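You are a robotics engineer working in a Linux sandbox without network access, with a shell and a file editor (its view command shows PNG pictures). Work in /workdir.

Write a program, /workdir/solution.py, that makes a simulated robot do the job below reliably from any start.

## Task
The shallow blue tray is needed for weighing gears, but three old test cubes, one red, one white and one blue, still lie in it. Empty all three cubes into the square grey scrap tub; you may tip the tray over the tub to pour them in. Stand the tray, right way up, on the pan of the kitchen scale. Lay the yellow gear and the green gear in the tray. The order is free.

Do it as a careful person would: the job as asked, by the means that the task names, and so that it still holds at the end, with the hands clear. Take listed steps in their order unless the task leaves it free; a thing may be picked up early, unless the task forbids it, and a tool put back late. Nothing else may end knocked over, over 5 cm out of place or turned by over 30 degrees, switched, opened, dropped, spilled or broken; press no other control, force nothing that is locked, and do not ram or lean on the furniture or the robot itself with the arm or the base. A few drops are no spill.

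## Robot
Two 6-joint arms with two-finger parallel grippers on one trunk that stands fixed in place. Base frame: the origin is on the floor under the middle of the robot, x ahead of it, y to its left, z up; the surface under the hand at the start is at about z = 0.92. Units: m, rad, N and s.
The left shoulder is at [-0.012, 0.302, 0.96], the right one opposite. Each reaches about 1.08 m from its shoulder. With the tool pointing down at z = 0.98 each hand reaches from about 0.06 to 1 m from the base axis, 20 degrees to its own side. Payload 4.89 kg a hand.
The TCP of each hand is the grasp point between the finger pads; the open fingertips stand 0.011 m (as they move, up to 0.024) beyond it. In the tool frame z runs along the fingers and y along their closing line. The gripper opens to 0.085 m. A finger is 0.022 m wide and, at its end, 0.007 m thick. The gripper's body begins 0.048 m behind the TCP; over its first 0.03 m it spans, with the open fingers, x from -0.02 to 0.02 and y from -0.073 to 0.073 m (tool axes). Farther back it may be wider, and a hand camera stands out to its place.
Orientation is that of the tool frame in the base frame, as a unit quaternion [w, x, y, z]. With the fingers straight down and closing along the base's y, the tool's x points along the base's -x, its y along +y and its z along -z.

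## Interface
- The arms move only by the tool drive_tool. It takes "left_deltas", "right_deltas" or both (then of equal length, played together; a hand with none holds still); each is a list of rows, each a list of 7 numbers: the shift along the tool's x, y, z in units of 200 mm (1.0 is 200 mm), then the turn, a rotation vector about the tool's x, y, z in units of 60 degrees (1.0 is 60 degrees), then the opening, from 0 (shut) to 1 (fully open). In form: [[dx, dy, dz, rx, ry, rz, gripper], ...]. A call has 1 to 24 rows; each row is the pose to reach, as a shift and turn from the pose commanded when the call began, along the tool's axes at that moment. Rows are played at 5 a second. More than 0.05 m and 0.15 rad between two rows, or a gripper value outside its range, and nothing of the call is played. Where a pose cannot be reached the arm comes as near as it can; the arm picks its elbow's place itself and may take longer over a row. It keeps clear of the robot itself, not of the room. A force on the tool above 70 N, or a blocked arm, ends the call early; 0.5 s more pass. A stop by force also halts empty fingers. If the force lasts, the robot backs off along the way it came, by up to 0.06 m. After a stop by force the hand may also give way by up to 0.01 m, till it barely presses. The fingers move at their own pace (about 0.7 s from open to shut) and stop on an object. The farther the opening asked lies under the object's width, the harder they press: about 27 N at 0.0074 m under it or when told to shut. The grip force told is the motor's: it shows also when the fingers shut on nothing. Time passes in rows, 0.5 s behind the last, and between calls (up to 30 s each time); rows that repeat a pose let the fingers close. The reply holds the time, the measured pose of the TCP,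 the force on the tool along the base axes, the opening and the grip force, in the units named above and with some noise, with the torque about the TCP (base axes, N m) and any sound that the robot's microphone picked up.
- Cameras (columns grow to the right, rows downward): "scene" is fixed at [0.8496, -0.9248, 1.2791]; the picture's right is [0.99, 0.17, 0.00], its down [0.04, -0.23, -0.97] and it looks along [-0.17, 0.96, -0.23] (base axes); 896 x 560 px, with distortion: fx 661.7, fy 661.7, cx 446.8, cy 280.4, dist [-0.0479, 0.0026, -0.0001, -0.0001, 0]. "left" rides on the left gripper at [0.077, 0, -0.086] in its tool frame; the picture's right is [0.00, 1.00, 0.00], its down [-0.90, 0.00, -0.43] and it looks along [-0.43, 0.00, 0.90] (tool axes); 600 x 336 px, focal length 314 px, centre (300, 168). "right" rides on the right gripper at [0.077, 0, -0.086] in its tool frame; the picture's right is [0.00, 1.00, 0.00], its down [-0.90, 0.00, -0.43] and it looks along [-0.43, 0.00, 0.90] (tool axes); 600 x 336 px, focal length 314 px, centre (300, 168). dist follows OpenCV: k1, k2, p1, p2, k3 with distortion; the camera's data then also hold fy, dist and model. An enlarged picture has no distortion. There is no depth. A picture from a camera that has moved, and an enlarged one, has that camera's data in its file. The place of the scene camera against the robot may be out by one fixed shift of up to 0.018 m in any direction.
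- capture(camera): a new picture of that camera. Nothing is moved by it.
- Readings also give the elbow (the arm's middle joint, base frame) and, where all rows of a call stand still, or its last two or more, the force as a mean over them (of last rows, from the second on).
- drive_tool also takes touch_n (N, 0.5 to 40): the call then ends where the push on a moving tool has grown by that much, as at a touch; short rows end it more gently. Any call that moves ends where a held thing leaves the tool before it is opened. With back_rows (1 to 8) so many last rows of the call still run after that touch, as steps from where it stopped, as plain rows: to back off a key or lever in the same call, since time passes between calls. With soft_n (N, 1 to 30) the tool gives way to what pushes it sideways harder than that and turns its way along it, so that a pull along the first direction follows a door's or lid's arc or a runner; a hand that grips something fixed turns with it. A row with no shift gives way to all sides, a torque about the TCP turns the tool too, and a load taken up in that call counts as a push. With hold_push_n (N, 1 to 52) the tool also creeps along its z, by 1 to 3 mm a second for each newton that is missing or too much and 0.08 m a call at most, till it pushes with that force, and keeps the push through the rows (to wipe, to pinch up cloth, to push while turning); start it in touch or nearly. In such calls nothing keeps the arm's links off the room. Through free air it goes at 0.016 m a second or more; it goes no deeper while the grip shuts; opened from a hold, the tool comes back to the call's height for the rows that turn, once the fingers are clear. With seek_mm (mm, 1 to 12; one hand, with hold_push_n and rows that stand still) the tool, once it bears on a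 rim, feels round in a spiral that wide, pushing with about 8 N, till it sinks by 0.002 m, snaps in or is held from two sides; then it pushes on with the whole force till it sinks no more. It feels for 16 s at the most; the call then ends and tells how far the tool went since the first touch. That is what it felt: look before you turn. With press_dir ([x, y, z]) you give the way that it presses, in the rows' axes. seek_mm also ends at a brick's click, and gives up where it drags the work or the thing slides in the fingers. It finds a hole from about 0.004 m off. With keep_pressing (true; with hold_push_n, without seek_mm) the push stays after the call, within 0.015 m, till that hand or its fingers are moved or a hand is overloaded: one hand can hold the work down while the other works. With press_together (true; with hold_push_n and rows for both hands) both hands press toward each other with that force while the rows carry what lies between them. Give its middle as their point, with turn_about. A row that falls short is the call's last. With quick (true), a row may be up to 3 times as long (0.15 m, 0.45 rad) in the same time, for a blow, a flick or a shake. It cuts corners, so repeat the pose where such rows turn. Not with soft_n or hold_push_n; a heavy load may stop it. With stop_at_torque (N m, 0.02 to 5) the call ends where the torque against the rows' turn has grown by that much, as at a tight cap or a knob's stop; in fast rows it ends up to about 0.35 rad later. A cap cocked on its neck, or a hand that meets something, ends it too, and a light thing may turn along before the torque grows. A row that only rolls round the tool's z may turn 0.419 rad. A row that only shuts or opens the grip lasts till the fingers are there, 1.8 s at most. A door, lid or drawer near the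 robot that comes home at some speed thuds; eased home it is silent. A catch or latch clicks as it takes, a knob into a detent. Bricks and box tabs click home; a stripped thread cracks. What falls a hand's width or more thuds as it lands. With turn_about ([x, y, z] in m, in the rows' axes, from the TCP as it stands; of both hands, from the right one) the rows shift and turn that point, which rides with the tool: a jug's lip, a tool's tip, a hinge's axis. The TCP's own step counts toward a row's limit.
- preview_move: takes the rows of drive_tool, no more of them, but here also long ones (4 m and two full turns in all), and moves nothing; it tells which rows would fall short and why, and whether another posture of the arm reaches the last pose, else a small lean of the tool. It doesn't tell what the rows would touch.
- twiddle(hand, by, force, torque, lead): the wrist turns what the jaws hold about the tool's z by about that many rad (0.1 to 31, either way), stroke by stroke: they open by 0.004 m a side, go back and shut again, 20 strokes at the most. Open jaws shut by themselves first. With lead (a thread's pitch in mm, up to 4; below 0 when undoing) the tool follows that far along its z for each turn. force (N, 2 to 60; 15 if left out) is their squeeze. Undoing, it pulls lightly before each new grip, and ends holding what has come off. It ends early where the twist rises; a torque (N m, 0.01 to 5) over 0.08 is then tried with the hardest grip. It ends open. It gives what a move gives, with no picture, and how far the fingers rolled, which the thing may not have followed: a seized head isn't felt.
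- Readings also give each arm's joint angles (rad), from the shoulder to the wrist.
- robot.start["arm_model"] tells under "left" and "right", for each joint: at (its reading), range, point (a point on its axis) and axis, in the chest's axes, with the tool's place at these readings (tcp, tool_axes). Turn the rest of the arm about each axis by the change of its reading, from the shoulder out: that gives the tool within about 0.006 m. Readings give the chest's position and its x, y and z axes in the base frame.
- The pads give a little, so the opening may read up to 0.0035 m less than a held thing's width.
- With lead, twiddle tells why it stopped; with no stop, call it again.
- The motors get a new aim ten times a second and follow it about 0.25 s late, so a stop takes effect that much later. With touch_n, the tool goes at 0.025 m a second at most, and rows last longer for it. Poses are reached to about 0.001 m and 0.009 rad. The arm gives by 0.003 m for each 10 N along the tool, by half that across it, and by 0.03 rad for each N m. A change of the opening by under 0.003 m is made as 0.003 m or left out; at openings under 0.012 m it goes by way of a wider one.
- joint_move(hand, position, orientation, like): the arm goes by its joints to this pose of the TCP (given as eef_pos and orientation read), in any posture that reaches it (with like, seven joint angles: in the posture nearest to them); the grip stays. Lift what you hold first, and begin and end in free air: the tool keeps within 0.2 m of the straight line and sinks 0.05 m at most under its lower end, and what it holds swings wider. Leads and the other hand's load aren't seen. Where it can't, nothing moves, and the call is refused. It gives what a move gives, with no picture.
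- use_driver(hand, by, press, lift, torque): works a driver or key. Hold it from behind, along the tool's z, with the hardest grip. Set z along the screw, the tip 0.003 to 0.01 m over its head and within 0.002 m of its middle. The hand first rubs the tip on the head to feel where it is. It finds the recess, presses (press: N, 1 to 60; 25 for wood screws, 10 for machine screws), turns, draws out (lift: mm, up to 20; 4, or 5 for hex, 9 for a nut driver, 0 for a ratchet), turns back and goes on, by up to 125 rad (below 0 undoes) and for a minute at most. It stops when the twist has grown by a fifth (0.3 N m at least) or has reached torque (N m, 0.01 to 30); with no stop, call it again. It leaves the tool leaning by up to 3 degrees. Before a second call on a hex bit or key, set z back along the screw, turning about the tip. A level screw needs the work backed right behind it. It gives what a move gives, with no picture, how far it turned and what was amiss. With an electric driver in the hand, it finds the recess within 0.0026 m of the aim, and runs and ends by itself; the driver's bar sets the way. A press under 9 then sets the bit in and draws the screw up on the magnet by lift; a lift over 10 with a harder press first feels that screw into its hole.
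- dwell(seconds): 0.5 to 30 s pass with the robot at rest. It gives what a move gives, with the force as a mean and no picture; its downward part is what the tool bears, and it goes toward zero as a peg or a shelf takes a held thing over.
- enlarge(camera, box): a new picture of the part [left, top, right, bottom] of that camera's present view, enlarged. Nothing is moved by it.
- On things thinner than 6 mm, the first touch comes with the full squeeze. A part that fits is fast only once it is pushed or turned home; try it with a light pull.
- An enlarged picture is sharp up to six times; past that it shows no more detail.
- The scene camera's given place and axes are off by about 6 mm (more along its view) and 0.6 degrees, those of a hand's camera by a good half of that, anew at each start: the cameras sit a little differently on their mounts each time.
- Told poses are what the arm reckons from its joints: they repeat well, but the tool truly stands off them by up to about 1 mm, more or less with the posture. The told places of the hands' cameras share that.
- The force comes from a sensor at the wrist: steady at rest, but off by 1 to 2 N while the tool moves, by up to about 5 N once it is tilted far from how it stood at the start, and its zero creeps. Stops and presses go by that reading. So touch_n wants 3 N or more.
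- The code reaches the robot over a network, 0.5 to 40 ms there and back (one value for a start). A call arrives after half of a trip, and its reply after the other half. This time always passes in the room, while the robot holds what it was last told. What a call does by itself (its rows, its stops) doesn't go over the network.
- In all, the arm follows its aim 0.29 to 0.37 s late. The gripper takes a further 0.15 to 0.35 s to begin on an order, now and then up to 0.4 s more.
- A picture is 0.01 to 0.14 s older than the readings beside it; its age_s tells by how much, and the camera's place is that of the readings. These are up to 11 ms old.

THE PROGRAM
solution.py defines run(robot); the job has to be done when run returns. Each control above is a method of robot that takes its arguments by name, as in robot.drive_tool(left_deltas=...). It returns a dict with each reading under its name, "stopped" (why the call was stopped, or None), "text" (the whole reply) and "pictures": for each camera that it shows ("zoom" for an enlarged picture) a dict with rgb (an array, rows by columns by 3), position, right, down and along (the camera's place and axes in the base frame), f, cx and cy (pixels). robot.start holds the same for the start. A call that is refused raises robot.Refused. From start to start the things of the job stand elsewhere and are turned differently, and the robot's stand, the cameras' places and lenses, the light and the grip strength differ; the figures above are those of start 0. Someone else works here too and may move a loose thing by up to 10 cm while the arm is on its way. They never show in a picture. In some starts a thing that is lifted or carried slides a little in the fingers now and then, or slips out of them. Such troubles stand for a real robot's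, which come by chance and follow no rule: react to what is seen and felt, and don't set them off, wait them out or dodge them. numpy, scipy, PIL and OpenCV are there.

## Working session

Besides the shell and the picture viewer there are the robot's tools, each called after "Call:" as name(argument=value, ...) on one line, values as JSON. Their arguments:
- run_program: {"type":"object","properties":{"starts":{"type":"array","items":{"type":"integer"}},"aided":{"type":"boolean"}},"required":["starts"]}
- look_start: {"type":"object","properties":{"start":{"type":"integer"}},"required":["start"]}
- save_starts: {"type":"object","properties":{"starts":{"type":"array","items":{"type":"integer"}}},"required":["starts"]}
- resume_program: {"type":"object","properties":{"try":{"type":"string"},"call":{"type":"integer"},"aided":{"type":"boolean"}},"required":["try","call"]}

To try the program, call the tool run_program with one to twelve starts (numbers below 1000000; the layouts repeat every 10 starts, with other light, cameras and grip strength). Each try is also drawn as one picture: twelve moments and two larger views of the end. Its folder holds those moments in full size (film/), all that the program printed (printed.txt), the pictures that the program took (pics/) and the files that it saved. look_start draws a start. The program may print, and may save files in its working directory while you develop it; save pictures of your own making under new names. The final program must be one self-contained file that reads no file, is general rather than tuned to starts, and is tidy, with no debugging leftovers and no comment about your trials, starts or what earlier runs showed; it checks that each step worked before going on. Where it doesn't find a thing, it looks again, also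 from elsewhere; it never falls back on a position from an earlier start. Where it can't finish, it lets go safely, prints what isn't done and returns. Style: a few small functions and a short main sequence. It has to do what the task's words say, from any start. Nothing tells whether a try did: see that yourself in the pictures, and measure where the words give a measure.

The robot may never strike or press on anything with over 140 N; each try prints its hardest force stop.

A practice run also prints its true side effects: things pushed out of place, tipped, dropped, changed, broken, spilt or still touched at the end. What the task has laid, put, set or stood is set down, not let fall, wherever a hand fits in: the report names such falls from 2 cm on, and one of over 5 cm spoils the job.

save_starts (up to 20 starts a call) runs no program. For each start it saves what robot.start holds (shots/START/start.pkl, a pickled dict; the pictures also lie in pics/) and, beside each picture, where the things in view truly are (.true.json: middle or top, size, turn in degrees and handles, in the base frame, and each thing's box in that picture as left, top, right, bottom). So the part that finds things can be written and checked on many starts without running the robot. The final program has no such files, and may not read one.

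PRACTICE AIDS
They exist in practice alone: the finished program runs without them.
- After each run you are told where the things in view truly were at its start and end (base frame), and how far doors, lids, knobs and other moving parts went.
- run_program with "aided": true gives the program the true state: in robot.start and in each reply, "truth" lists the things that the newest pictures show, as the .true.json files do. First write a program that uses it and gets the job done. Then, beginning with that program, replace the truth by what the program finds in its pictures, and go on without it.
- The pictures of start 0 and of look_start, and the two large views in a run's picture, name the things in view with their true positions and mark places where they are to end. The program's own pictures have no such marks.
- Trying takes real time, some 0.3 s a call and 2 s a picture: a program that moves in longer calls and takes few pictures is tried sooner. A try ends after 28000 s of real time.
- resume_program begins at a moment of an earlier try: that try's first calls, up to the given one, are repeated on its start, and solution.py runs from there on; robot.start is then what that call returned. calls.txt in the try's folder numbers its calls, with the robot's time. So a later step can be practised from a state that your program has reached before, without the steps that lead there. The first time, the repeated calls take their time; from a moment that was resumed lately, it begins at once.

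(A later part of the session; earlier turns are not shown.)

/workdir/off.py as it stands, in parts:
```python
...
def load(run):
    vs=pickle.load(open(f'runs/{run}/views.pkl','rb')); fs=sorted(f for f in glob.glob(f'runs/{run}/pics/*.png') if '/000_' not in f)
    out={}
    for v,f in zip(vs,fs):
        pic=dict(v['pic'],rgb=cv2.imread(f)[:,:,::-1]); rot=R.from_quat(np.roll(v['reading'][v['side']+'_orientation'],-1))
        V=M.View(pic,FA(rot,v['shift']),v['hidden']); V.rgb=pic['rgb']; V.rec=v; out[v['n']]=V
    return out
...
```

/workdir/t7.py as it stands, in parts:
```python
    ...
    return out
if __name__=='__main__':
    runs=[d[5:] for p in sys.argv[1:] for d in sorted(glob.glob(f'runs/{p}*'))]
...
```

Call:
run_program(starts=[100,101,102,103,104,105,106,107,108,109], aided=false)

```text
start 100: the program ran to its end; ended at 585 s after 481 calls; force stops 0; side effects: none; picture: runs/015_start100/film.png
truly, at the start (base frame, m): test cube middle [0.565, -0.185, 0.934], turned -90.0 degrees; scrap tub middle [0.503, 0.004, 0.95], turned 157.0 degrees; test cube middle [0.515, -0.23, 0.934], turned -90.0 degrees; test cube middle [0.565, -0.275, 0.934], turned -90.0 degrees; parts tray middle [0.54, -0.23, 0.935], turned -90.0 degrees; kitchen scale pan top [0.808, 0.201, 0.938], turned -88.0 degrees; gear middle [0.875, -0.083, 0.928], turned -19.0 degrees; parts tray top [0.54, -0.23, 0.924], turned -90.0 degrees; gear middle [1.068, -0.216, 0.928], turned 69.0 degrees; support scrap middle [0.492, 0.011, 0.93], turned 169.0 degrees; support scrap middle [0.527, 0.015, 0.93], turned 149.0 degrees; support scrap middle [0.504, -0.023, 0.93], turned -171.0 degrees; kitchen scale tare button middle [0.706, 0.142, 0.939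], slid to -0.0 (shut 0.0, open 0.002); sanding block middle [0.72, -0.26, 0.935], turned -5.0 degrees; hex key middle [0.7, 0.025, 0.922], turned -20.0 degrees; printed block middle [0.73, -0.16, 0.935], turned -96.0 degrees
truly, at the end (base frame, m): test cube middle [0.565, -0.185, 0.934], turned -90.0 degrees; scrap tub middle [0.503, 0.004, 0.95], turned 157.0 degrees; test cube middle [0.515, -0.23, 0.934], turned -90.0 degrees; test cube middle [0.565, -0.275, 0.934], turned -90.0 degrees; parts tray middle [0.54, -0.23, 0.935], turned -90.0 degrees; kitchen scale pan top [0.808, 0.201, 0.938], turned -88.0 degrees; gear middle [0.875, -0.083, 0.928], turned -19.0 degrees; parts tray top [0.54, -0.23, 0.924], turned -90.0 degrees; gear middle [1.068, -0.216, 0.928], turned 69.0 degrees
truly, parts that move: kitchen scale tare button slides from 0 (shut) to 2 (open) mm: -0 at the start, -0 to -0 on the way, -0 at the end; dryer start key slides from 0 (shut) to 2 (open) mm: -0 at the start, -0 to -0 on the way, -0 at the end; filament dryer lid turns from 0 (shut) to 100 (open) degrees: -0 at the start, -0 to -0 on the way, -0 at the end; dryer heat dial turns from -90 (shut) to 90 (open) degrees: -90 at the start, -90 to -90 on the way, -90 at the end
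Looking again: the scale is not in sight
Looking again: the scale is not in sight
Looking again: the scale is not in sight
Looking again: the scale is not in sight
Looking again: the scale is not in sight
Looking again: the scale is not in sight
Looking again: the scale is not in sight
Looking again: the scale is not in sight
Looking again: the scale is not in sight
Looking again: the scale is not in sight
Looking again: the scale is not in sight
Looking again: the scale is not in sight
Looking again: the scale is not in sight
Looking again: the scale is not in sight
Looking again: the scale is not in sight
Looking again: the scale is not in sight
Not done: the red cube is not at the tub.
Not done: the white cube is not at the tub.
Not done: the blue cube is not at the tub.
Not done: the yellow gear is not at the tray.
Not done: the green gear is not at the tray.
Not done: the tray is not at the scale.

start 101: the program ran to its end; ended at 413 s after 248 calls; force stops 0; side effects: none; picture: runs/015_start101/film.png
truly, at the start (base frame, m): test cube middle [0.615, -0.135, 0.934], turned -90.0 degrees; scrap tub middle [0.511, 0.1, 0.95], turned 71.0 degrees; test cube middle [0.565, -0.18, 0.934], turned -90.0 degrees; test cube middle [0.615, -0.225, 0.934], turned -90.0 degrees; parts tray middle [0.59, -0.18, 0.935], turned -90.0 degrees; kitchen scale pan top [0.858, 0.25, 0.938], turned -88.0 degrees; gear middle [1.05, -0.297, 0.928], turned -161.0 degrees; parts tray top [0.59, -0.18, 0.924], turned -90.0 degrees; gear middle [1.004, -0.014, 0.928], turned 17.0 degrees; support scrap middle [0.485, 0.097, 0.93], turned 103.0 degrees; support scrap middle [0.517, 0.111, 0.93], turned 83.0 degrees; support scrap middle [0.524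, 0.076, 0.93], turned 63.0 degrees
truly, at the end (base frame, m): scrap tub middle [0.511, 0.1, 0.95], turned 71.0 degrees; parts tray middle [0.86, 0.251, 0.953], turned -88.0 degrees; gear middle [0.881, 0.274, 0.95], turned -130.0 degrees; gear middle [0.848, 0.22, 0.95], turned -81.0 degrees
truly, parts that move: kitchen scale tare button slides from 0 (shut) to 2 (open) mm: -0 at the start, -0 to -0 on the way, -0 at the end; dryer start key slides from 0 (shut) to 2 (open) mm: -0 at the start, -0 to -0 on the way, -0 at the end; filament dryer lid turns from 0 (shut) to 100 (open) degrees: -0 at the start, -0 to -0 on the way, -0 at the end

start 102: the program ran to its end; ended at 390 s after 239 calls; force stops 0; side effects: none; picture: runs/015_start102/film.png
truly, at the start (base frame, m): test cube middle [0.565, -0.135, 0.934], turned -90.0 degrees; scrap tub middle [0.548, 0.014, 0.95], turned -101.0 degrees; test cube middle [0.515, -0.18, 0.934], turned -90.0 degrees; test cube middle [0.565, -0.225, 0.934], turned -90.0 degrees; parts tray middle [0.54, -0.18, 0.935], turned -90.0 degrees; kitchen scale pan top [0.808, 0.251, 0.938], turned -88.0 degrees; gear middle [1.046, -0.169, 0.928], turned 169.0 degrees; parts tray top [0.54, -0.18, 0.924], turned -90.0 degrees; gear middle [0.862, 0.018, 0.928], turned -86.0 degrees; support scrap middle [0.532, 0.035, 0.93], turned -108.0 degrees; sanding block middle [0.72, -0.21, 0.935], turned -5.0 degrees; support scrap middle [0.544, 0.002, 0.93], turned -88.0 degrees; support scrap middle [0.574, 0.021, 0.93], turned -69.0 degrees; printed block middle [0.73, -0.11, 0.935], turned -96.0 degrees; spare build plate middle [0.78, -0.4, 0.922], turned -87.0 degrees
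truly, at the end (base frame, m): test cube middle [0.535, 0.015, 0.946], turned -95.0 degrees; scrap tub middle [0.548, 0.014, 0.95], turned -101.0 degrees; test cube middle [0.559, 0.013, 0.946], turned -102.0 degrees; test cube middle [0.545, -0.012, 0.946], turned -37.0 degrees; parts tray middle [0.81, 0.249, 0.953], turned -88.0 degrees; kitchen scale pan top [0.808, 0.251, 0.938], turned -88.0 degrees; gear middle [0.819, 0.28, 0.95], turned -169.0 degrees; parts tray top [0.81, 0.249, 0.942], turned -88.0 degrees; gear middle [0.81, 0.218, 0.95], turned -124.0 degrees
truly, parts that move: spray bottle trigger turns from 0 (shut) to 20 (open) degrees: -0 at the start, -0 to -0 on the way, -0 at the end; kitchen scale tare button slides from 0 (shut) to 2 (open) mm: -0 at the start, -0 to -0 on the way, -0 at the end; dryer start key slides from 0 (shut) to 2 (open) mm: -0 at the start, -0 to -0 on the way, -0 at the end; filament dryer lid turns from 0 (shut) to 100 (open) degrees: -0 at the start, -0 to -0 on the way, -0 at the end

start 103: the program ran to its end; ended at 402 s after 246 calls; force stops 0; side effects: none; picture: runs/015_start103/film.png
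truly, at the start (base frame, m): test cube middle [0.415, -0.085, 0.934], turned -90.0 degrees; scrap tub middle [0.428, 0.162, 0.95], turned 129.0 degrees; test cube middle [0.365, -0.13, 0.934], turned -90.0 degrees; test cube middle [0.415, -0.175, 0.934], turned -90.0 degrees; parts tray middle [0.39, -0.13, 0.935], turned -90.0 degrees; kitchen scale pan top [0.658, 0.3, 0.938], turned -88.0 degrees; gear middle [0.884, -0.239, 0.928], turned 99.0 degrees; parts tray top [0.39, -0.13, 0.924], turned -90.0 degrees; gear middle [0.902, -0.074, 0.928], turned 155.0 degrees; support scrap middle [0.455, 0.16, 0.93], turned 121.0 degrees; support scrap middle [0.417, 0.138, 0.93], turned 161.0 degrees; support scrap middle [0.421, 0.173, 0.93], turned 141.0 degrees; hex key middle [0.55, 0.125, 0.922], turned -20.0 degrees; kitchen scale tare button middle [0.556, 0.242, 0.939], slid to -0.0 (shut 0.0, open 0.002); desiccant cup middle [0.63, 0.055, 0.958], turned -90.0 degrees; spare build plate middle [0.63, -0.35, 0.922], turned -87.0 degrees
truly, at the end (base frame, m): scrap tub middle [0.428, 0.162, 0.95], turned 129.0 degrees; test cube middle [0.438, 0.165, 0.946], turned -59.0 degrees; parts tray middle [0.661, 0.294, 0.953], turned -88.0 degrees; kitchen scale pan top [0.658, 0.3, 0.938], turned -88.0 degrees; gear middle [0.662, 0.267, 0.95], turned 131.0 degrees; parts tray top [0.661, 0.294, 0.942], turned -88.0 degrees; gear middle [0.66, 0.329, 0.95], turned -163.0 degrees; dryer start key middle [0.642, 0.487, 0.962], slid to -0.0 (shut 0.0, open 0.002)
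truly, parts that move: kitchen scale tare button slides from 0 (shut) to 2 (open) mm: -0 at the start, -0 to -0 on the way, -0 at the end; dryer start key slides from 0 (shut) to 2 (open) mm: -0 at the start, -0 to -0 on the way, -0 at the end; spray bottle trigger turns from 0 (shut) to 20 (open) degrees: -0 at the start, -0 to -0 on the way, -0 at the end; filament dryer lid turns from 0 (shut) to 100 (open) degrees: -0 at the start, -0 to -0 on the way, -0 at the end

start 104: the program ran to its end; ended at 461 s after 276 calls; force stops 0; side effects: none; picture: runs/015_start104/film.png
truly, at the start (base frame, m): test cube middle [0.565, -0.135, 0.934], turned -90.0 degrees; scrap tub middle [0.474, 0.254, 0.95], turned -22.0 degrees; test cube middle [0.515, -0.18, 0.934], turned -90.0 degrees; test cube middle [0.565, -0.225, 0.934], turned -90.0 degrees; parts tray middle [0.54, -0.18, 0.935], turned -90.0 degrees; kitchen scale pan top [0.808, 0.25, 0.938], turned -88.0 degrees; gear middle [0.84, -0.226, 0.928], turned -72.0 degrees; parts tray top [0.54, -0.18, 0.924], turned -90.0 degrees; gear middle [1.041, -0.122, 0.928], turned 74.0 degrees; support scrap middle [0.45, 0.242, 0.93], turned -30.0 degrees; support scrap middle [0.485, 0.247, 0.93], turned -10.0 degrees; sanding block middle [0.72, -0.21, 0.935], turned -5.0 degrees; support scrap middle [0.472, 0.28, 0.93], turned 10.0 degrees; printed block middle [0.73, -0.11, 0.935], turned -96.0 degrees; kitchen scale tare button middle [0.706, 0.192, 0.939], slid to -0.0 (shut 0.0, open 0.002); hex key middle [0.7, 0.075, 0.922], turned -20.0 degrees
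truly, at the end (base frame, m): test cube middle [0.491, 0.243, 0.946], turned -101.0 degrees; scrap tub middle [0.474, 0.254, 0.95], turned -22.0 degrees; parts tray middle [0.811, 0.251, 0.953], turned -88.0 degrees; kitchen scale pan top [0.808, 0.25, 0.938], turned -88.0 degrees; gear middle [0.81, 0.282, 0.95], turned -69.0 degrees; parts tray top [0.811, 0.251, 0.942], turned -88.0 degrees; gear middle [0.812, 0.223, 0.95], turned 146.0 degrees
truly, parts that move: kitchen scale tare button slides from 0 (shut) to 2 (open) mm: -0 at the start, -0 to -0 on the way, -0 at the end; spray bottle trigger turns from 0 (shut) to 20 (open) degrees: -0 at the start, -0 to -0 on the way, -0 at the end; dryer start key slides from 0 (shut) to 2 (open) mm: -0 at the start, -0 to -0 on the way, -0 at the end; filament dryer lid turns from 0 (shut) to 100 (open) degrees: -0 at the start, -0 to -0 on the way, -0 at the end; dryer heat dial turns from -90 (shut) to 90 (open) degrees: -90 at the start, -90 to -90 on the way, -90 at the end
Looking again: the white cube slipped out of the fingers

start 105: the program ran to its end; ended at 418 s after 247 calls; force stops 0; side effects: none; picture: runs/015_start105/film.png
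truly, at the start (base frame, m): test cube middle [0.515, -0.135, 0.934], turned -90.0 degrees; scrap tub middle [0.469, 0.265, 0.95], turned 112.0 degrees; test cube middle [0.465, -0.18, 0.934], turned -90.0 degrees; test cube middle [0.515, -0.225, 0.934], turned -90.0 degrees; parts tray middle [0.49, -0.18, 0.935], turned -90.0 degrees; kitchen scale pan top [0.758, 0.251, 0.938], turned -88.0 degrees; gear middle [1.035, -0.214, 0.928], turned 36.0 degrees; parts tray top [0.49, -0.18, 0.924], turned -90.0 degrees; gear middle [0.958, -0.122, 0.928], turned 161.0 degrees; support scrap middle [0.494, 0.256, 0.93], turned 104.0 degrees; support scrap middle [0.451, 0.245, 0.93], turned 144.0 degrees; support scrap middle [0.466, 0.278, 0.93], turned 124.0 degrees; kitchen scale tare button middle [0.656, 0.192, 0.939], slid to -0.0 (shut 0.0, open 0.002); hex key middle [0.65, 0.075, 0.922], turned -20.0 degrees; kitchen scale middle [0.74, 0.25, 0.929], turned -88.0 degrees; sanding block middle [0.67, -0.21, 0.935], turned -5.0 degrees
truly, at the end (base frame, m): test cube middle [0.495, 0.281, 0.934], turned 17.0 degrees; scrap tub middle [0.469, 0.265, 0.95], turned 112.0 degrees; test cube middle [0.455, 0.263, 0.946], turned -75.0 degrees; test cube middle [0.477, 0.242, 0.934], turned -71.0 degrees; parts tray middle [0.76, 0.251, 0.953], turned -87.0 degrees; kitchen scale pan top [0.758, 0.251, 0.938], turned -88.0 degrees; gear middle [0.771, 0.282, 0.95], turned 18.0 degrees; parts tray top [0.76, 0.251, 0.942], turned -87.0 degrees; gear middle [0.76, 0.222, 0.95], turned -156.0 degrees; support scrap middle [0.465, 0.278, 0.93], turned 123.0 degrees; support scrap middle [0.446, 0.248, 0.93], turned 141.0 degrees; support scrap middle [0.498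, 0.253, 0.93], turned 104.0 degrees
truly, parts that move: kitchen scale tare button slides from 0 (shut) to 2 (open) mm: -0 at the start, -0 to -0 on the way, -0 at the end; spray bottle trigger turns from 0 (shut) to 20 (open) degrees: -0 at the start, -0 to -0 on the way, -0 at the end; dryer start key slides from 0 (shut) to 2 (open) mm: -0 at the start, -0 to -0 on the way, -0 at the end; filament dryer lid turns from 0 (shut) to 100 (open) degrees: -0 at the start, -0 to -0 on the way, -0 at the end

start 106: the program ran to its end; ended at 402 s after 247 calls; force stops 0; side effects: none; picture: runs/015_start106/film.png
truly, at the start (base frame, m): test cube middle [0.565, -0.135, 0.934], turned -90.0 degrees; scrap tub middle [0.593, 0.277, 0.95], turned -17.0 degrees; test cube middle [0.515, -0.18, 0.934], turned -90.0 degrees; test cube middle [0.565, -0.225, 0.934], turned -90.0 degrees; parts tray middle [0.54, -0.18, 0.935], turned -90.0 degrees; kitchen scale pan top [0.808, 0.251, 0.938], turned -88.0 degrees; gear middle [0.857, -0.216, 0.928], turned 8.0 degrees; parts tray top [0.54, -0.18, 0.924], turned -90.0 degrees; gear middle [0.94, -0.046, 0.928], turned 54.0 degrees; support scrap middle [0.57, 0.263, 0.93], turned -25.0 degrees; support scrap middle [0.605, 0.272, 0.93], turned -5.0 degrees; support scrap middle [0.589, 0.303, 0.93], turned 15.0 degrees; kitchen scale tare button middle [0.706, 0.192, 0.939], slid to -0.0 (shut 0.0, open 0.002); sanding block middle [0.72, -0.21, 0.935], turned -5.0 degrees; hex key middle [0.7, 0.075, 0.922], turned -20.0 degrees
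truly, at the end (base frame, m): scrap tub middle [0.593, 0.277, 0.95], turned -17.0 degrees; test cube middle [0.603, 0.291, 0.938], turned 7.0 degrees; parts tray middle [0.805, 0.252, 0.953], turned -87.0 degrees; kitchen scale pan top [0.808, 0.251, 0.938], turned -88.0 degrees; gear middle [0.802, 0.282, 0.95], turned 9.0 degrees; parts tray top [0.805, 0.252, 0.942], turned -87.0 degrees; gear middle [0.804, 0.223, 0.95], turned 105.0 degrees
truly, parts that move: kitchen scale tare button slides from 0 (shut) to 2 (open) mm: -0 at the start, -0 to -0 on the way, -0 at the end; dryer start key slides from 0 (shut) to 2 (open) mm: -0 at the start, -0 to -0 on the way, -0 at the end; dryer heat dial turns from -90 (shut) to 90 (open) degrees: -90 at the start, -90 to -90 on the way, -90 at the end; filament dryer lid turns from 0 (shut) to 100 (open) degrees: -0 at the start, -0 to -0 on the way, -0 at the end

start 107: the program ran to its end; ended at 379 s after 238 calls; force stops 0; side effects: none; picture: runs/015_start107/film.png
truly, at the start (base frame, m): test cube middle [0.515, -0.135, 0.934], turned -90.0 degrees; scrap tub middle [0.487, 0.124, 0.95], turned -2.0 degrees; test cube middle [0.465, -0.18, 0.934], turned -90.0 degrees; test cube middle [0.515, -0.225, 0.934], turned -90.0 degrees; parts tray middle [0.49, -0.18, 0.935], turned -90.0 degrees; kitchen scale pan top [0.758, 0.251, 0.938], turned -88.0 degrees; gear middle [0.997, -0.177, 0.928], turned -161.0 degrees; parts tray top [0.49, -0.18, 0.924], turned -90.0 degrees; gear middle [0.892, -0.063, 0.928], turned -62.0 degrees; support scrap middle [0.476, 0.148, 0.93], turned 30.0 degrees; support scrap middle [0.469, 0.105, 0.93], turned -10.0 degrees; support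 scrap middle [0.5, 0.122, 0.93], turned 10.0 degrees; kitchen scale tare button middle [0.656, 0.192, 0.939], slid to -0.0 (shut 0.0, open 0.002); sanding block middle [0.67, -0.21, 0.935], turned -5.0 degrees; hex key middle [0.65, 0.075, 0.922], turned -20.0 degrees; printed block middle [0.68, -0.11, 0.935], turned -96.0 degrees
truly, at the end (base frame, m): test cube middle [0.513, 0.098, 0.934], turned -177.0 degrees; scrap tub middle [0.487, 0.124, 0.95], turned -2.0 degrees; test cube middle [0.463, 0.125, 0.934], turned -96.0 degrees; test cube middle [0.496, 0.138, 0.94], turned -4.0 degrees; parts tray middle [0.758, 0.246, 0.953], turned -88.0 degrees; kitchen scale pan top [0.758, 0.251, 0.938], turned -88.0 degrees; gear middle [0.758, 0.216, 0.95], turned -119.0 degrees; parts tray top [0.758, 0.246, 0.942], turned -88.0 degrees; gear middle [0.757, 0.276, 0.95], turned -100.0 degrees
truly, parts that move: kitchen scale tare button slides from 0 (shut) to 2 (open) mm: -0 at the start, -0 to -0 on the way, -0 at the end; dryer start key slides from 0 (shut) to 2 (open) mm: -0 at the start, -0 to -0 on the way, -0 at the end; filament dryer lid turns from 0 (shut) to 100 (open) degrees: -0 at the start, -0 to -0 on the way, -0 at the end

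start 108: the program ran to its end; ended at 399 s after 247 calls; force stops 0; side effects: none; picture: runs/015_start108/film.png
truly, at the start (base frame, m): test cube middle [0.515, -0.185, 0.934], turned -90.0 degrees; scrap tub middle [0.488, 0.046, 0.95], turned -54.0 degrees; test cube middle [0.465, -0.23, 0.934], turned -90.0 degrees; test cube middle [0.515, -0.275, 0.934], turned -90.0 degrees; parts tray middle [0.49, -0.23, 0.935], turned -90.0 degrees; kitchen scale pan top [0.758, 0.201, 0.938], turned -88.0 degrees; gear middle [1.023, -0.24, 0.928], turned 150.0 degrees; parts tray top [0.49, -0.23, 0.924], turned -90.0 degrees; gear middle [0.831, -0.006, 0.928], turned -163.0 degrees; support scrap middle [0.501, 0.069, 0.93], turned -22.0 degrees; support scrap middle [0.462, 0.049, 0.93], turned -62.0 degrees; support scrap middle [0.494, 0.034, 0.93], turned -42.0 degrees; kitchen scale tare button middle [0.656, 0.142, 0.939], slid to -0.0 (shut 0.0, open 0.002); hex key middle [0.65, 0.025, 0.922], turned -20.0 degrees; sanding block middle [0.67, -0.26, 0.935], turned -5.0 degrees; desiccant cup middle [0.73, -0.045, 0.958], turned -90.0 degrees
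truly, at the end (base frame, m): scrap tub middle [0.488, 0.046, 0.95], turned -54.0 degrees; test cube middle [0.494, 0.053, 0.946], turned -54.0 degrees; parts tray middle [0.756, 0.2, 0.953], turned -88.0 degrees; kitchen scale pan top [0.758, 0.201, 0.938], turned -88.0 degrees; gear middle [0.755, 0.171, 0.95], turned -107.0 degrees; parts tray top [0.756, 0.2, 0.942], turned -88.0 degrees; gear middle [0.754, 0.229, 0.95], turned 169.0 degrees
truly, parts that move: kitchen scale tare button slides from 0 (shut) to 2 (open) mm: -0 at the start, -0 to -0 on the way, -0 at the end; dryer start key slides from 0 (shut) to 2 (open) mm: -0 at the start, -0 to -0 on the way, -0 at the end; filament dryer lid turns from 0 (shut) to 100 (open) degrees: -0 at the start, -0 to -0 on the way, -0 at the end; dryer heat dial turns from -90 (shut) to 90 (open) degrees: -90 at the start, -90 to -90 on the way, -90 at the end

start 109: the program ran to its end; ended at 393 s after 238 calls; force stops 0; side effects: none; picture: runs/015_start109/film.png
truly, at the start (base frame, m): test cube middle [0.515, -0.135, 0.934], turned -90.0 degrees; scrap tub middle [0.407, 0.217, 0.95], turned 58.0 degrees; test cube middle [0.465, -0.18, 0.934], turned -90.0 degrees; test cube middle [0.515, -0.225, 0.934], turned -90.0 degrees; parts tray middle [0.49, -0.18, 0.935], turned -90.0 degrees; kitchen scale pan top [0.758, 0.251, 0.938], turned -88.0 degrees; gear middle [0.834, -0.022, 0.928], turned -38.0 degrees; parts tray top [0.49, -0.18, 0.924], turned -90.0 degrees; gear middle [1.029, -0.134, 0.928], turned 117.0 degrees; support scrap middle [0.414, 0.191, 0.93], turned 50.0 degrees; support scrap middle [0.415, 0.227, 0.93], turned 70.0 degrees; support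 scrap middle [0.381, 0.22, 0.93], turned 90.0 degrees; kitchen scale tare button middle [0.656, 0.192, 0.939], slid to -0.0 (shut 0.0, open 0.002); sanding block middle [0.67, -0.21, 0.935], turned -5.0 degrees; hex key middle [0.65, 0.075, 0.922], turned -20.0 degrees; printed block middle [0.68, -0.11, 0.935], turned -96.0 degrees
truly, at the end (base frame, m): test cube middle [0.423, 0.206, 0.946], turned -120.0 degrees; scrap tub middle [0.407, 0.217, 0.95], turned 58.0 degrees; test cube middle [0.419, 0.232, 0.946], turned -26.0 degrees; parts tray middle [0.756, 0.246, 0.953], turned -87.0 degrees; kitchen scale pan top [0.758, 0.251, 0.938], turned -88.0 degrees; gear middle [0.758, 0.215, 0.95], turned -24.0 degrees; parts tray top [0.756, 0.246, 0.942], turned -87.0 degrees; gear middle [0.764, 0.279, 0.95], turned 140.0 degrees
truly, parts that move: kitchen scale tare button slides from 0 (shut) to 2 (open) mm: -0 at the start, -0 to -0 on the way, -0 at the end; dryer start key slides from 0 (shut) to 2 (open) mm: -0 at the start, -0 to -0 on the way, -0 at the end; filament dryer lid turns from 0 (shut) to 100 (open) degrees: -0 at the start, -0 to -0 on the way, -0 at the end
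```

```bash
cd /workdir; ls runs/015_start100 runs/015_start100/pics | head -24; cat runs/015_start100/pics/$(ls runs/015_start100/pics | grep json | sed -n 5p); head -8 runs/015_start100/calls.txt | cut -c1-200; python3 - <<'E'
import glob,cv2,numpy as np
fs=sorted(f for f in glob.glob('runs/015_start100/pics/*.png') if '/000_' not in f)
print(len(fs))
fs2=sorted(f for f in glob.glob('runs/015_start108/pics/*.png') if '/000_' not in f)
ims=[cv2.imread(f) for f in (fs[8],fs[10],fs[12],fs2[8],fs2[10],fs2[12])]
cv2.imwrite('v/h.png',np.vstack([np.hstack(ims[:3]),np.hstack(ims[3:])]))
E
```

```text
runs/015_start100:
calls.txt
film
film.png
pics
printed.txt
solution.py

runs/015_start100/pics:
000_left.json
000_left.png
000_right.json
000_right.png
000_scene.json
000_scene.png
003_right.json
003_right.png
006_right.json
006_right.png
008_right.json
008_right.png
010_right.json
010_right.png
013_right.json
{"position": [0.427, -0.1805, 1.3522], "right": [0.0022, 1.0, -0.0014], "down": [0.9815, -0.0019, 0.191], "along": [0.191, -0.0018, -0.9815], "f": 313.8, "cx": 300.0, "cy": 168.0, "age_s": 0.02}1 3.1 s drive_tool
2 4.7 s drive_tool
3 4.7 s capture
4 5.7 s drive_tool
5 5.7 s capture
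6 9.2 s drive_tool
7 9.2 s capture
8 10.2 s drive_tool
224
```

View /workdir/v/h.png

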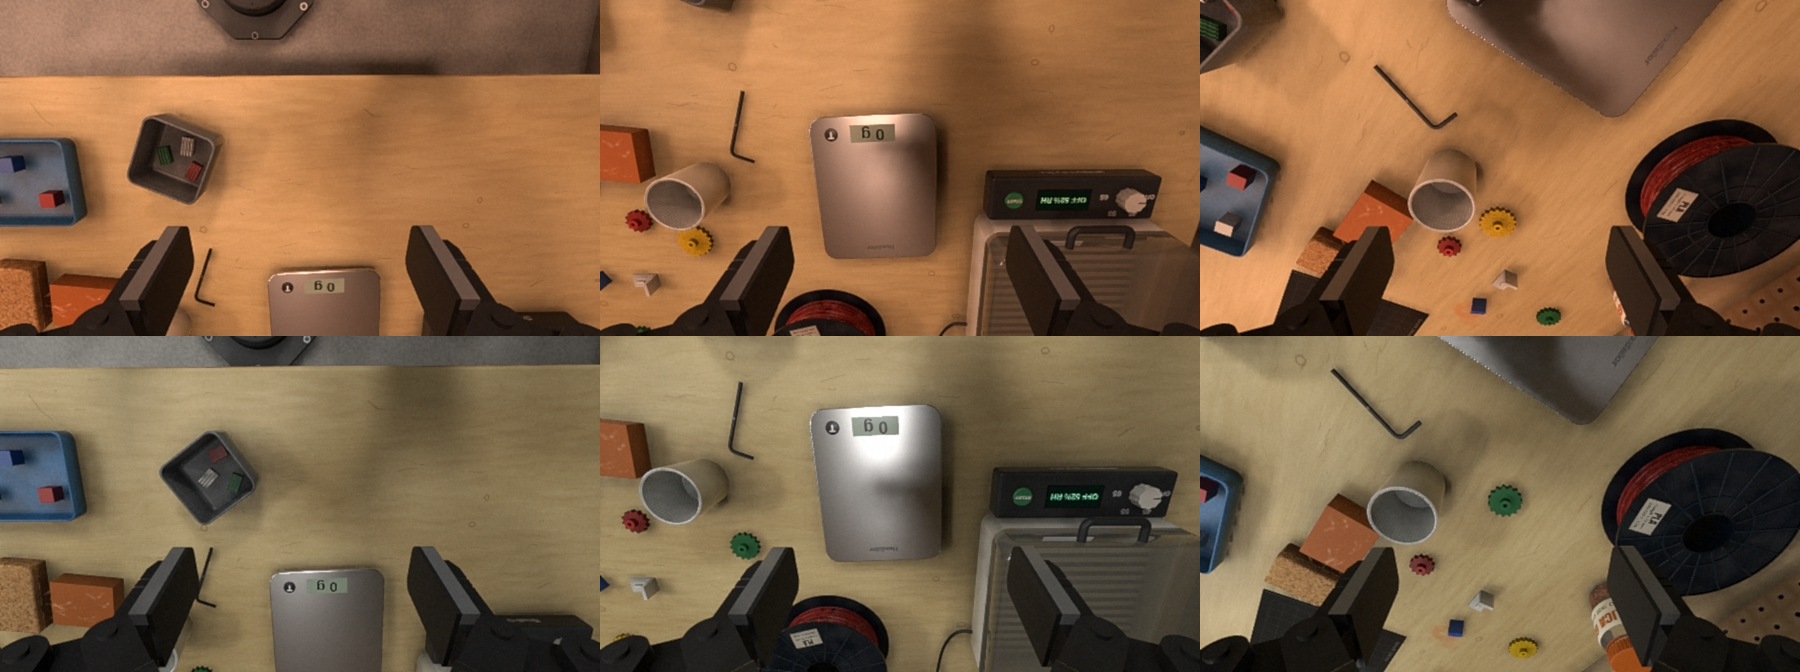

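```bash
cd /workdir && python3 - <<'E'
import glob,cv2,numpy as np
for r in ('015_start100','015_start108'):
    fs=sorted(f for f in glob.glob(f'runs/{r}/pics/*.png') if '/000_' not in f)
    for i in (0,10):
        rgb=cv2.GaussianBlur(cv2.imread(fs[i])[:,:,::-1],(0,0),.8)
        red,light,blue=np.moveaxis(np.log(rgb.astype(np.float32)+4),2,0); red-=light; blue-=light
        wood=(red>0)&(red<.3)&(blue<-.22)&(blue>-.7)&(light>4.2)
        print(r,i,'gate share',wood.mean().round(3),'gate median',np.median(red[wood]).round(2),np.median(blue[wood]).round(2),'all bright median',np.median(red[light>4.2]).round(2),np.median(blue[light>4.2]).round(2))
E
```

```text
015_start100 0 gate share 0.493 gate median 0.09 -0.3 all bright median 0.08 -0.27
015_start100 10 gate share 0.02 gate median 0.28 -0.24 all bright median 0.38 -0.48
015_start108 0 gate share 0.583 gate median 0.11 -0.31 all bright median 0.11 -0.3
015_start108 10 gate share 0.55 gate median 0.13 -0.33 all bright median 0.12 -0.31
```

Call:
save_starts(starts=[1000,1001,1002,1003,1004,1005,1006,1007,1008,1009,1010,1011,1012,1013,1014,1015,1016,1017,1018,1019])

```text
shots/1000: start.pkl, pics/000_scene.true.json, pics/000_right.true.json, pics/000_left.true.json
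shots/1001: start.pkl, pics/000_scene.true.json, pics/000_right.true.json, pics/000_left.true.json
shots/1002: start.pkl, pics/000_scene.true.json, pics/000_right.true.json, pics/000_left.true.json
shots/1003: start.pkl, pics/000_scene.true.json, pics/000_right.true.json, pics/000_left.true.json
shots/1004: start.pkl, pics/000_scene.true.json, pics/000_right.true.json, pics/000_left.true.json
shots/1005: start.pkl, pics/000_scene.true.json, pics/000_right.true.json, pics/000_left.true.json
shots/1006: start.pkl, pics/000_scene.true.json, pics/000_right.true.json, pics/000_left.true.json
shots/1007: start.pkl, pics/000_scene.true.json, pics/000_right.true.json, pics/000_left.true.json
shots/1008: start.pkl, pics/000_scene.true.json, pics/000_right.true.json, pics/000_left.true.json
shots/1009: start.pkl, pics/000_scene.true.json, pics/000_right.true.json, pics/000_left.true.json
shots/1010: start.pkl, pics/000_scene.true.json, pics/000_right.true.json, pics/000_left.true.json
shots/1011: start.pkl, pics/000_scene.true.json, pics/000_right.true.json, pics/000_left.true.json
shots/1012: start.pkl, pics/000_scene.true.json, pics/000_right.true.json, pics/000_left.true.json
shots/1013: start.pkl, pics/000_scene.true.json, pics/000_right.true.json, pics/000_left.true.json
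shots/1014: start.pkl, pics/000_scene.true.json, pics/000_right.true.json, pics/000_left.true.json
shots/1015: start.pkl, pics/000_scene.true.json, pics/000_right.true.json, pics/000_left.true.json
shots/1016: start.pkl, pics/000_scene.true.json, pics/000_right.true.json, pics/000_left.true.json
shots/1017: start.pkl, pics/000_scene.true.json, pics/000_right.true.json, pics/000_left.true.json
shots/1018: start.pkl, pics/000_scene.true.json, pics/000_right.true.json, pics/000_left.true.json
shots/1019: start.pkl, pics/000_scene.true.json, pics/000_right.true.json, pics/000_left.true.json
```

Call:
save_starts(starts=[1020,1021,1022,1023,1024,1025,1026,1027,1028,1029,1030,1031,1032,1033,1034,1035,1036,1037,1038,1039])

```text
shots/1020: start.pkl, pics/000_scene.true.json, pics/000_right.true.json, pics/000_left.true.json
shots/1021: start.pkl, pics/000_scene.true.json, pics/000_right.true.json, pics/000_left.true.json
shots/1022: start.pkl, pics/000_scene.true.json, pics/000_right.true.json, pics/000_left.true.json
shots/1023: start.pkl, pics/000_scene.true.json, pics/000_right.true.json, pics/000_left.true.json
shots/1024: start.pkl, pics/000_scene.true.json, pics/000_right.true.json, pics/000_left.true.json
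shots/1025: start.pkl, pics/000_scene.true.json, pics/000_right.true.json, pics/000_left.true.json
shots/1026: start.pkl, pics/000_scene.true.json, pics/000_right.true.json, pics/000_left.true.json
shots/1027: start.pkl, pics/000_scene.true.json, pics/000_right.true.json, pics/000_left.true.json
shots/1028: start.pkl, pics/000_scene.true.json, pics/000_right.true.json, pics/000_left.true.json
shots/1029: start.pkl, pics/000_scene.true.json, pics/000_right.true.json, pics/000_left.true.json
shots/1030: start.pkl, pics/000_scene.true.json, pics/000_right.true.json, pics/000_left.true.json
shots/1031: start.pkl, pics/000_scene.true.json, pics/000_right.true.json, pics/000_left.true.json
shots/1032: start.pkl, pics/000_scene.true.json, pics/000_right.true.json, pics/000_left.true.json
shots/1033: start.pkl, pics/000_scene.true.json, pics/000_right.true.json, pics/000_left.true.json
shots/1034: start.pkl, pics/000_scene.true.json, pics/000_right.true.json, pics/000_left.true.json
shots/1035: start.pkl, pics/000_scene.true.json, pics/000_right.true.json, pics/000_left.true.json
shots/1036: start.pkl, pics/000_scene.true.json, pics/000_right.true.json, pics/000_left.true.json
shots/1037: start.pkl, pics/000_scene.true.json, pics/000_right.true.json, pics/000_left.true.json
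shots/1038: start.pkl, pics/000_scene.true.json, pics/000_right.true.json, pics/000_left.true.json
shots/1039: start.pkl, pics/000_scene.true.json, pics/000_right.true.json, pics/000_left.true.json
```

Call:
save_starts(starts=[1040,1041,1042,1043,1044,1045,1046,1047,1048,1049,1050,1051,1052,1053,1054,1055,1056,1057,1058,1059])

```text
shots/1040: start.pkl, pics/000_scene.true.json, pics/000_right.true.json, pics/000_left.true.json
shots/1041: start.pkl, pics/000_scene.true.json, pics/000_right.true.json, pics/000_left.true.json
shots/1042: start.pkl, pics/000_scene.true.json, pics/000_right.true.json, pics/000_left.true.json
shots/1043: start.pkl, pics/000_scene.true.json, pics/000_right.true.json, pics/000_left.true.json
shots/1044: start.pkl, pics/000_scene.true.json, pics/000_right.true.json, pics/000_left.true.json
shots/1045: start.pkl, pics/000_scene.true.json, pics/000_right.true.json, pics/000_left.true.json
shots/1046: start.pkl, pics/000_scene.true.json, pics/000_right.true.json, pics/000_left.true.json
shots/1047: start.pkl, pics/000_scene.true.json, pics/000_right.true.json, pics/000_left.true.json
shots/1048: start.pkl, pics/000_scene.true.json, pics/000_right.true.json, pics/000_left.true.json
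shots/1049: start.pkl, pics/000_scene.true.json, pics/000_right.true.json, pics/000_left.true.json
shots/1050: start.pkl, pics/000_scene.true.json, pics/000_right.true.json, pics/000_left.true.json
shots/1051: start.pkl, pics/000_scene.true.json, pics/000_right.true.json, pics/000_left.true.json
shots/1052: start.pkl, pics/000_scene.true.json, pics/000_right.true.json, pics/000_left.true.json
shots/1053: start.pkl, pics/000_scene.true.json, pics/000_right.true.json, pics/000_left.true.json
shots/1054: start.pkl, pics/000_scene.true.json, pics/000_right.true.json, pics/000_left.true.json
shots/1055: start.pkl, pics/000_scene.true.json, pics/000_right.true.json, pics/000_left.true.json
shots/1056: start.pkl, pics/000_scene.true.json, pics/000_right.true.json, pics/000_left.true.json
shots/1057: start.pkl, pics/000_scene.true.json, pics/000_right.true.json, pics/000_left.true.json
shots/1058: start.pkl, pics/000_scene.true.json, pics/000_right.true.json, pics/000_left.true.json
shots/1059: start.pkl, pics/000_scene.true.json, pics/000_right.true.json, pics/000_left.true.json
```

Call:
save_starts(starts=[1060,1061,1062,1063,1064,1065,1066,1067,1068,1069,1070,1071,1072,1073,1074,1075,1076,1077,1078,1079])

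```text
shots/1060: start.pkl, pics/000_scene.true.json, pics/000_right.true.json, pics/000_left.true.json
shots/1061: start.pkl, pics/000_scene.true.json, pics/000_right.true.json, pics/000_left.true.json
shots/1062: start.pkl, pics/000_scene.true.json, pics/000_right.true.json, pics/000_left.true.json
shots/1063: start.pkl, pics/000_scene.true.json, pics/000_right.true.json, pics/000_left.true.json
shots/1064: start.pkl, pics/000_scene.true.json, pics/000_right.true.json, pics/000_left.true.json
shots/1065: start.pkl, pics/000_scene.true.json, pics/000_right.true.json, pics/000_left.true.json
shots/1066: start.pkl, pics/000_scene.true.json, pics/000_right.true.json, pics/000_left.true.json
shots/1067: start.pkl, pics/000_scene.true.json, pics/000_right.true.json, pics/000_left.true.json
shots/1068: start.pkl, pics/000_scene.true.json, pics/000_right.true.json, pics/000_left.true.json
shots/1069: start.pkl, pics/000_scene.true.json, pics/000_right.true.json, pics/000_left.true.json
shots/1070: start.pkl, pics/000_scene.true.json, pics/000_right.true.json, pics/000_left.true.json
shots/1071: start.pkl, pics/000_scene.true.json, pics/000_right.true.json, pics/000_left.true.json
shots/1072: start.pkl, pics/000_scene.true.json, pics/000_right.true.json, pics/000_left.true.json
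shots/1073: start.pkl, pics/000_scene.true.json, pics/000_right.true.json, pics/000_left.true.json
shots/1074: start.pkl, pics/000_scene.true.json, pics/000_right.true.json, pics/000_left.true.json
shots/1075: start.pkl, pics/000_scene.true.json, pics/000_right.true.json, pics/000_left.true.json
shots/1076: start.pkl, pics/000_scene.true.json, pics/000_right.true.json, pics/000_left.true.json
shots/1077: start.pkl, pics/000_scene.true.json, pics/000_right.true.json, pics/000_left.true.json
shots/1078: start.pkl, pics/000_scene.true.json, pics/000_right.true.json, pics/000_left.true.json
shots/1079: start.pkl, pics/000_scene.true.json, pics/000_right.true.json, pics/000_left.true.json
```

Call:
save_starts(starts=[1080,1081,1082,1083,1084,1085,1086,1087,1088,1089,1090,1091,1092,1093,1094,1095,1096,1097,1098,1099])

```text
shots/1080: start.pkl, pics/000_scene.true.json, pics/000_right.true.json, pics/000_left.true.json
shots/1081: start.pkl, pics/000_scene.true.json, pics/000_right.true.json, pics/000_left.true.json
shots/1082: start.pkl, pics/000_scene.true.json, pics/000_right.true.json, pics/000_left.true.json
shots/1083: start.pkl, pics/000_scene.true.json, pics/000_right.true.json, pics/000_left.true.json
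shots/1084: start.pkl, pics/000_scene.true.json, pics/000_right.true.json, pics/000_left.true.json
shots/1085: start.pkl, pics/000_scene.true.json, pics/000_right.true.json, pics/000_left.true.json
shots/1086: start.pkl, pics/000_scene.true.json, pics/000_right.true.json, pics/000_left.true.json
shots/1087: start.pkl, pics/000_scene.true.json, pics/000_right.true.json, pics/000_left.true.json
shots/1088: start.pkl, pics/000_scene.true.json, pics/000_right.true.json, pics/000_left.true.json
shots/1089: start.pkl, pics/000_scene.true.json, pics/000_right.true.json, pics/000_left.true.json
shots/1090: start.pkl, pics/000_scene.true.json, pics/000_right.true.json, pics/000_left.true.json
shots/1091: start.pkl, pics/000_scene.true.json, pics/000_right.true.json, pics/000_left.true.json
shots/1092: start.pkl, pics/000_scene.true.json, pics/000_right.true.json, pics/000_left.true.json
shots/1093: start.pkl, pics/000_scene.true.json, pics/000_right.true.json, pics/000_left.true.json
shots/1094: start.pkl, pics/000_scene.true.json, pics/000_right.true.json, pics/000_left.true.json
shots/1095: start.pkl, pics/000_scene.true.json, pics/000_right.true.json, pics/000_left.true.json
shots/1096: start.pkl, pics/000_scene.true.json, pics/000_right.true.json, pics/000_left.true.json
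shots/1097: start.pkl, pics/000_scene.true.json, pics/000_right.true.json, pics/000_left.true.json
shots/1098: start.pkl, pics/000_scene.true.json, pics/000_right.true.json, pics/000_left.true.json
shots/1099: start.pkl, pics/000_scene.true.json, pics/000_right.true.json, pics/000_left.true.json
```

```bash
cd /workdir && cat > cast.py <<'E'
import glob,cv2,json,numpy as np,pickle
def items():
    for d in sorted(glob.glob('shots/*/pics')+glob.glob('runs/*/pics')):
        s=int(d.split('/')[1].split('start')[-1])
        for side in ('left','right'):
            yield s,side,f'{d}/000_{side}'
def loadpic(f):
    p=json.load(open(f+'.json')); p['rgb']=cv2.imread(f+'.png')[:,:,::-1]; return p
def ground(p,z=.92):
    v,u=np.indices(p['rgb'].shape[:2]); d=np.array(p['along'])+((u-p['cx'])/p['f'])[...,None]*p['right']+((v-p['cy'])/p['f'])[...,None]*p['down']
    return p['position']+d*((z-p['position'][2])/d[...,2])[...,None]
if __name__=='__main__':
    seen={}
    for s,side,f in items():
        if (s,side) in seen or s==0: continue
        p=loadpic(f); g=ground(p); rgb=cv2.GaussianBlur(p['rgb'],(0,0),.8)
        r,l,b=np.moveaxis(np.log(rgb.astype(np.float32)+4),2,0); r-=l; b-=l
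        m=(g[...,0]>.315)&(g[...,0]<.36); fl=(g[...,0]<.27); m[215:]=0
        noise=np.median(np.abs(p['rgb'].astype(float)-cv2.GaussianBlur(p['rgb'],(0,0),1.5))[m])
        seen[s,side]=[np.median(r[m]),np.median(b[m]),np.median(l[m]),np.median(r[fl]),np.median(b[fl]),np.median(l[fl]),noise,(rgb[m].max(-1)>250).mean(),f]
    pickle.dump(seen,open('v/cast.pkl','wb')); K=list(seen); A=np.array([v[:8] for v in seen.values()]); print(len(K))
    for i,n in enumerate('wood_r wood_b wood_l floor_r floor_b floor_l noise clip'.split()):
        o=np.argsort(A[:,i]); print(n,np.nanpercentile(A[:,i],[0,2,10,50,90,98,100]).round(2),[f'{K[j][0]}{K[j][1][0]}' for j in o[:4]],[f'{K[j][0]}{K[j][1][0]}' for j in o[-4:]])
    for n,x in (('w-f r',A[:,0]-A[:,3]),('w-f b',A[:,1]-A[:,4]),('w-f l',A[:,2]-A[:,5])):
        o=np.argsort(x); print(n,np.nanpercentile(x,[0,2,10,50,90,98,100]).round(2),[f'{K[j][0]}{K[j][1][0]}' for j in o[:4]],[f'{K[j][0]}{K[j][1][0]}' for j in o[-4:]])
    ex=[]
    for i in (0,1,2):
        o=np.argsort(A[:,i]); ex+=list(o[:2])+list(o[-2:])
    ims=[]
    for j in ex:
        im=cv2.resize(cv2.imread(seen[K[j]][-1]+'.png'),None,fx=.7,fy=.7); cv2.putText(im,f'{K[j][0]}{K[j][1][0]}',(5,20),0,.7,(0,0,255),2); ims.append(im)
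    cv2.imwrite('v/h.png',np.vstack([np.hstack(ims[i:i+4]) for i in (0,4,8)]))
E
python3 cast.py 2>&1 | grep -v Warn
```

```text
  return _methods._mean(a, axis=axis, dtype=dtype,
  ret = ret.dtype.type(ret / rcount)
  ret = ret.dtype.type(ret / rcount)
  seen[s,side]=[np.median(r[m]),np.median(b[m]),np.median(l[m]),np.median(r[fl]),np.median(b[fl]),np.median(l[fl]),noise,(rgb[m].max(-1)>250).mean(),f]
304
wood_r [-0.02  0.    0.03  0.06  0.14  0.17  0.29] ['1004l', '1096r', '1070l', '100r'] ['1028r', '1030r', '1031r', '1033l']
wood_b [-0.4  -0.36 -0.33 -0.11 -0.07 -0.04 -0.04] ['1029l', '1078l', '1078r', '33l'] ['1028r', '1030r', '1031r', '1033l']
wood_l [4.06 4.2  4.29 4.56 5.   5.15 5.25] ['32l', '11l', '1050l', '1041l'] ['1028r', '1030r', '1031r', '1033l']
floor_r [-0.01 -0.    0.    0.04  0.09  0.11  0.11] ['1085r', '1078r', '1037l', '1037r'] ['1004r', '1004l', '1003r', '1003l']
floor_b [-0.3  -0.28 -0.18 -0.09 -0.05 -0.04 -0.04] ['1023l', '1013r', '1033r', '1019l'] ['1004r', '1004l', '1003r', '1003l']
floor_l [4.53 4.54 4.58 4.77 5.05 5.21 5.21] ['1019l', '1057l', '1079l', '1007l'] ['1004r', '1004l', '1003r', '1003l']
noise [1. 1. 1. 1. 2. 3. 3.] ['1016l', '1007l', '1008l', '1084l'] ['1028r', '1030r', '1031r', '1033l']
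clip [0.   0.   0.   0.   0.   0.01 0.04] ['1078l', '1020l', '1020r', '1021l'] ['1028r', '1030r', '1031r', '1033l']
w-f r [0.   0.   0.   0.07 0.1  0.11 0.11] ['1033r', '1023l', '11l', '1013r'] ['1004r', '1004l', '1003r', '1003l']
w-f b [-0.25 -0.25 -0.25 -0.15 -0.01 -0.   -0.  ] ['1078r', '1009r', '1015r', '1037r'] ['1004r', '1004l', '1003r', '1003l']
w-f l [-0.64 -0.56 -0.48 -0.21 -0.04  0.08  0.12] ['41l', '1076l', '1074l', '1052l'] ['1004r', '1004l', '1003r', '1003l']
```

View /workdir/v/h.png

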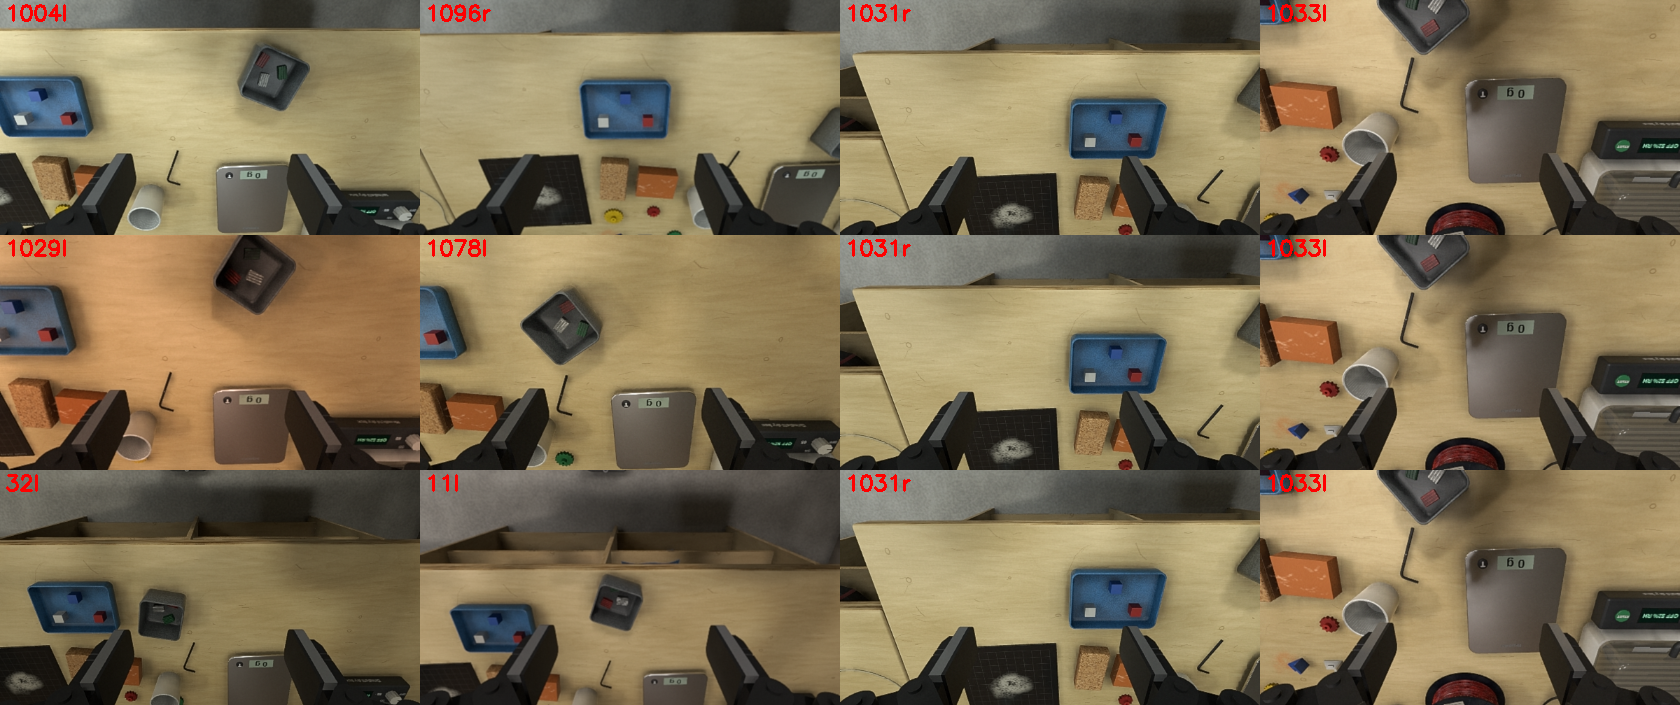

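```bash
cd /workdir && sed -i 's/m=(g\[...,0\]>.315)&(g\[...,0\]<.36)/m=(g[...,0]>.5)\&(g[...,0]<.64)\&(np.abs(g[...,1])<.55)/; s/noise=np.median(np.abs(/noise=np.mean(np.abs(/' cast.py && python3 cast.py 2>/dev/null | grep -v -E "floor|w-f"; python3 - <<'E'
import pickle,numpy as np
S=pickle.load(open('/workdir/v/cast.pkl','rb'))
for k,v in sorted(S.items(),key=lambda kv:-kv[1][0])[:12]: print(k,np.round(v[:3],2),end='; ')
E
```

```text
304
wood_r [0.07 0.08 0.1  0.13 0.17 0.2  0.37] ['1004l', '1045r', '1096r', '1070l'] ['33l', '32r', '1029l', '100l']
wood_b [-0.48 -0.39 -0.37 -0.33 -0.29 -0.27 -0.25] ['100l', '1029l', '32r', '34r'] ['41r', '1062r', '1045r', '1022r']
wood_l [4.6  4.69 4.81 4.99 5.17 5.24 5.45] ['1013l', '3r', '1043l', '1063r'] ['1065r', '106r', '1064r', '1036r']
noise [1.24 1.37 1.68 2.4  3.69 4.57 5.73] ['27l', '26r', '1091l', '1r'] ['1033r', '1073l', '1053r', '1023r']
clip [0.  0.  0.  0.  0.  0.  0.6] ['1054l', '1058r', '1058l', '1057r'] ['18l', '1085l', '1072l', '1036r']
(100, 'left') [ 0.37 -0.48  4.8 ]; (1029, 'left') [ 0.29 -0.43  4.88]; (32, 'right') [ 0.24 -0.42  4.93]; (33, 'left') [ 0.22 -0.37  4.84]; (1057, 'right') [ 0.21 -0.38  5.11]; (1069, 'left') [ 0.21 -0.38  4.82]; (34, 'right') [ 0.2  -0.42  4.96]; (8, 'left') [ 0.19 -0.37  5.04]; (9, 'left') [ 0.19 -0.38  4.92]; (1063, 'right') [ 0.19 -0.38  4.65]; (1079, 'left') [ 0.19 -0.33  4.98]; (31, 'right') [ 0.18 -0.32  5.18]; 
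```

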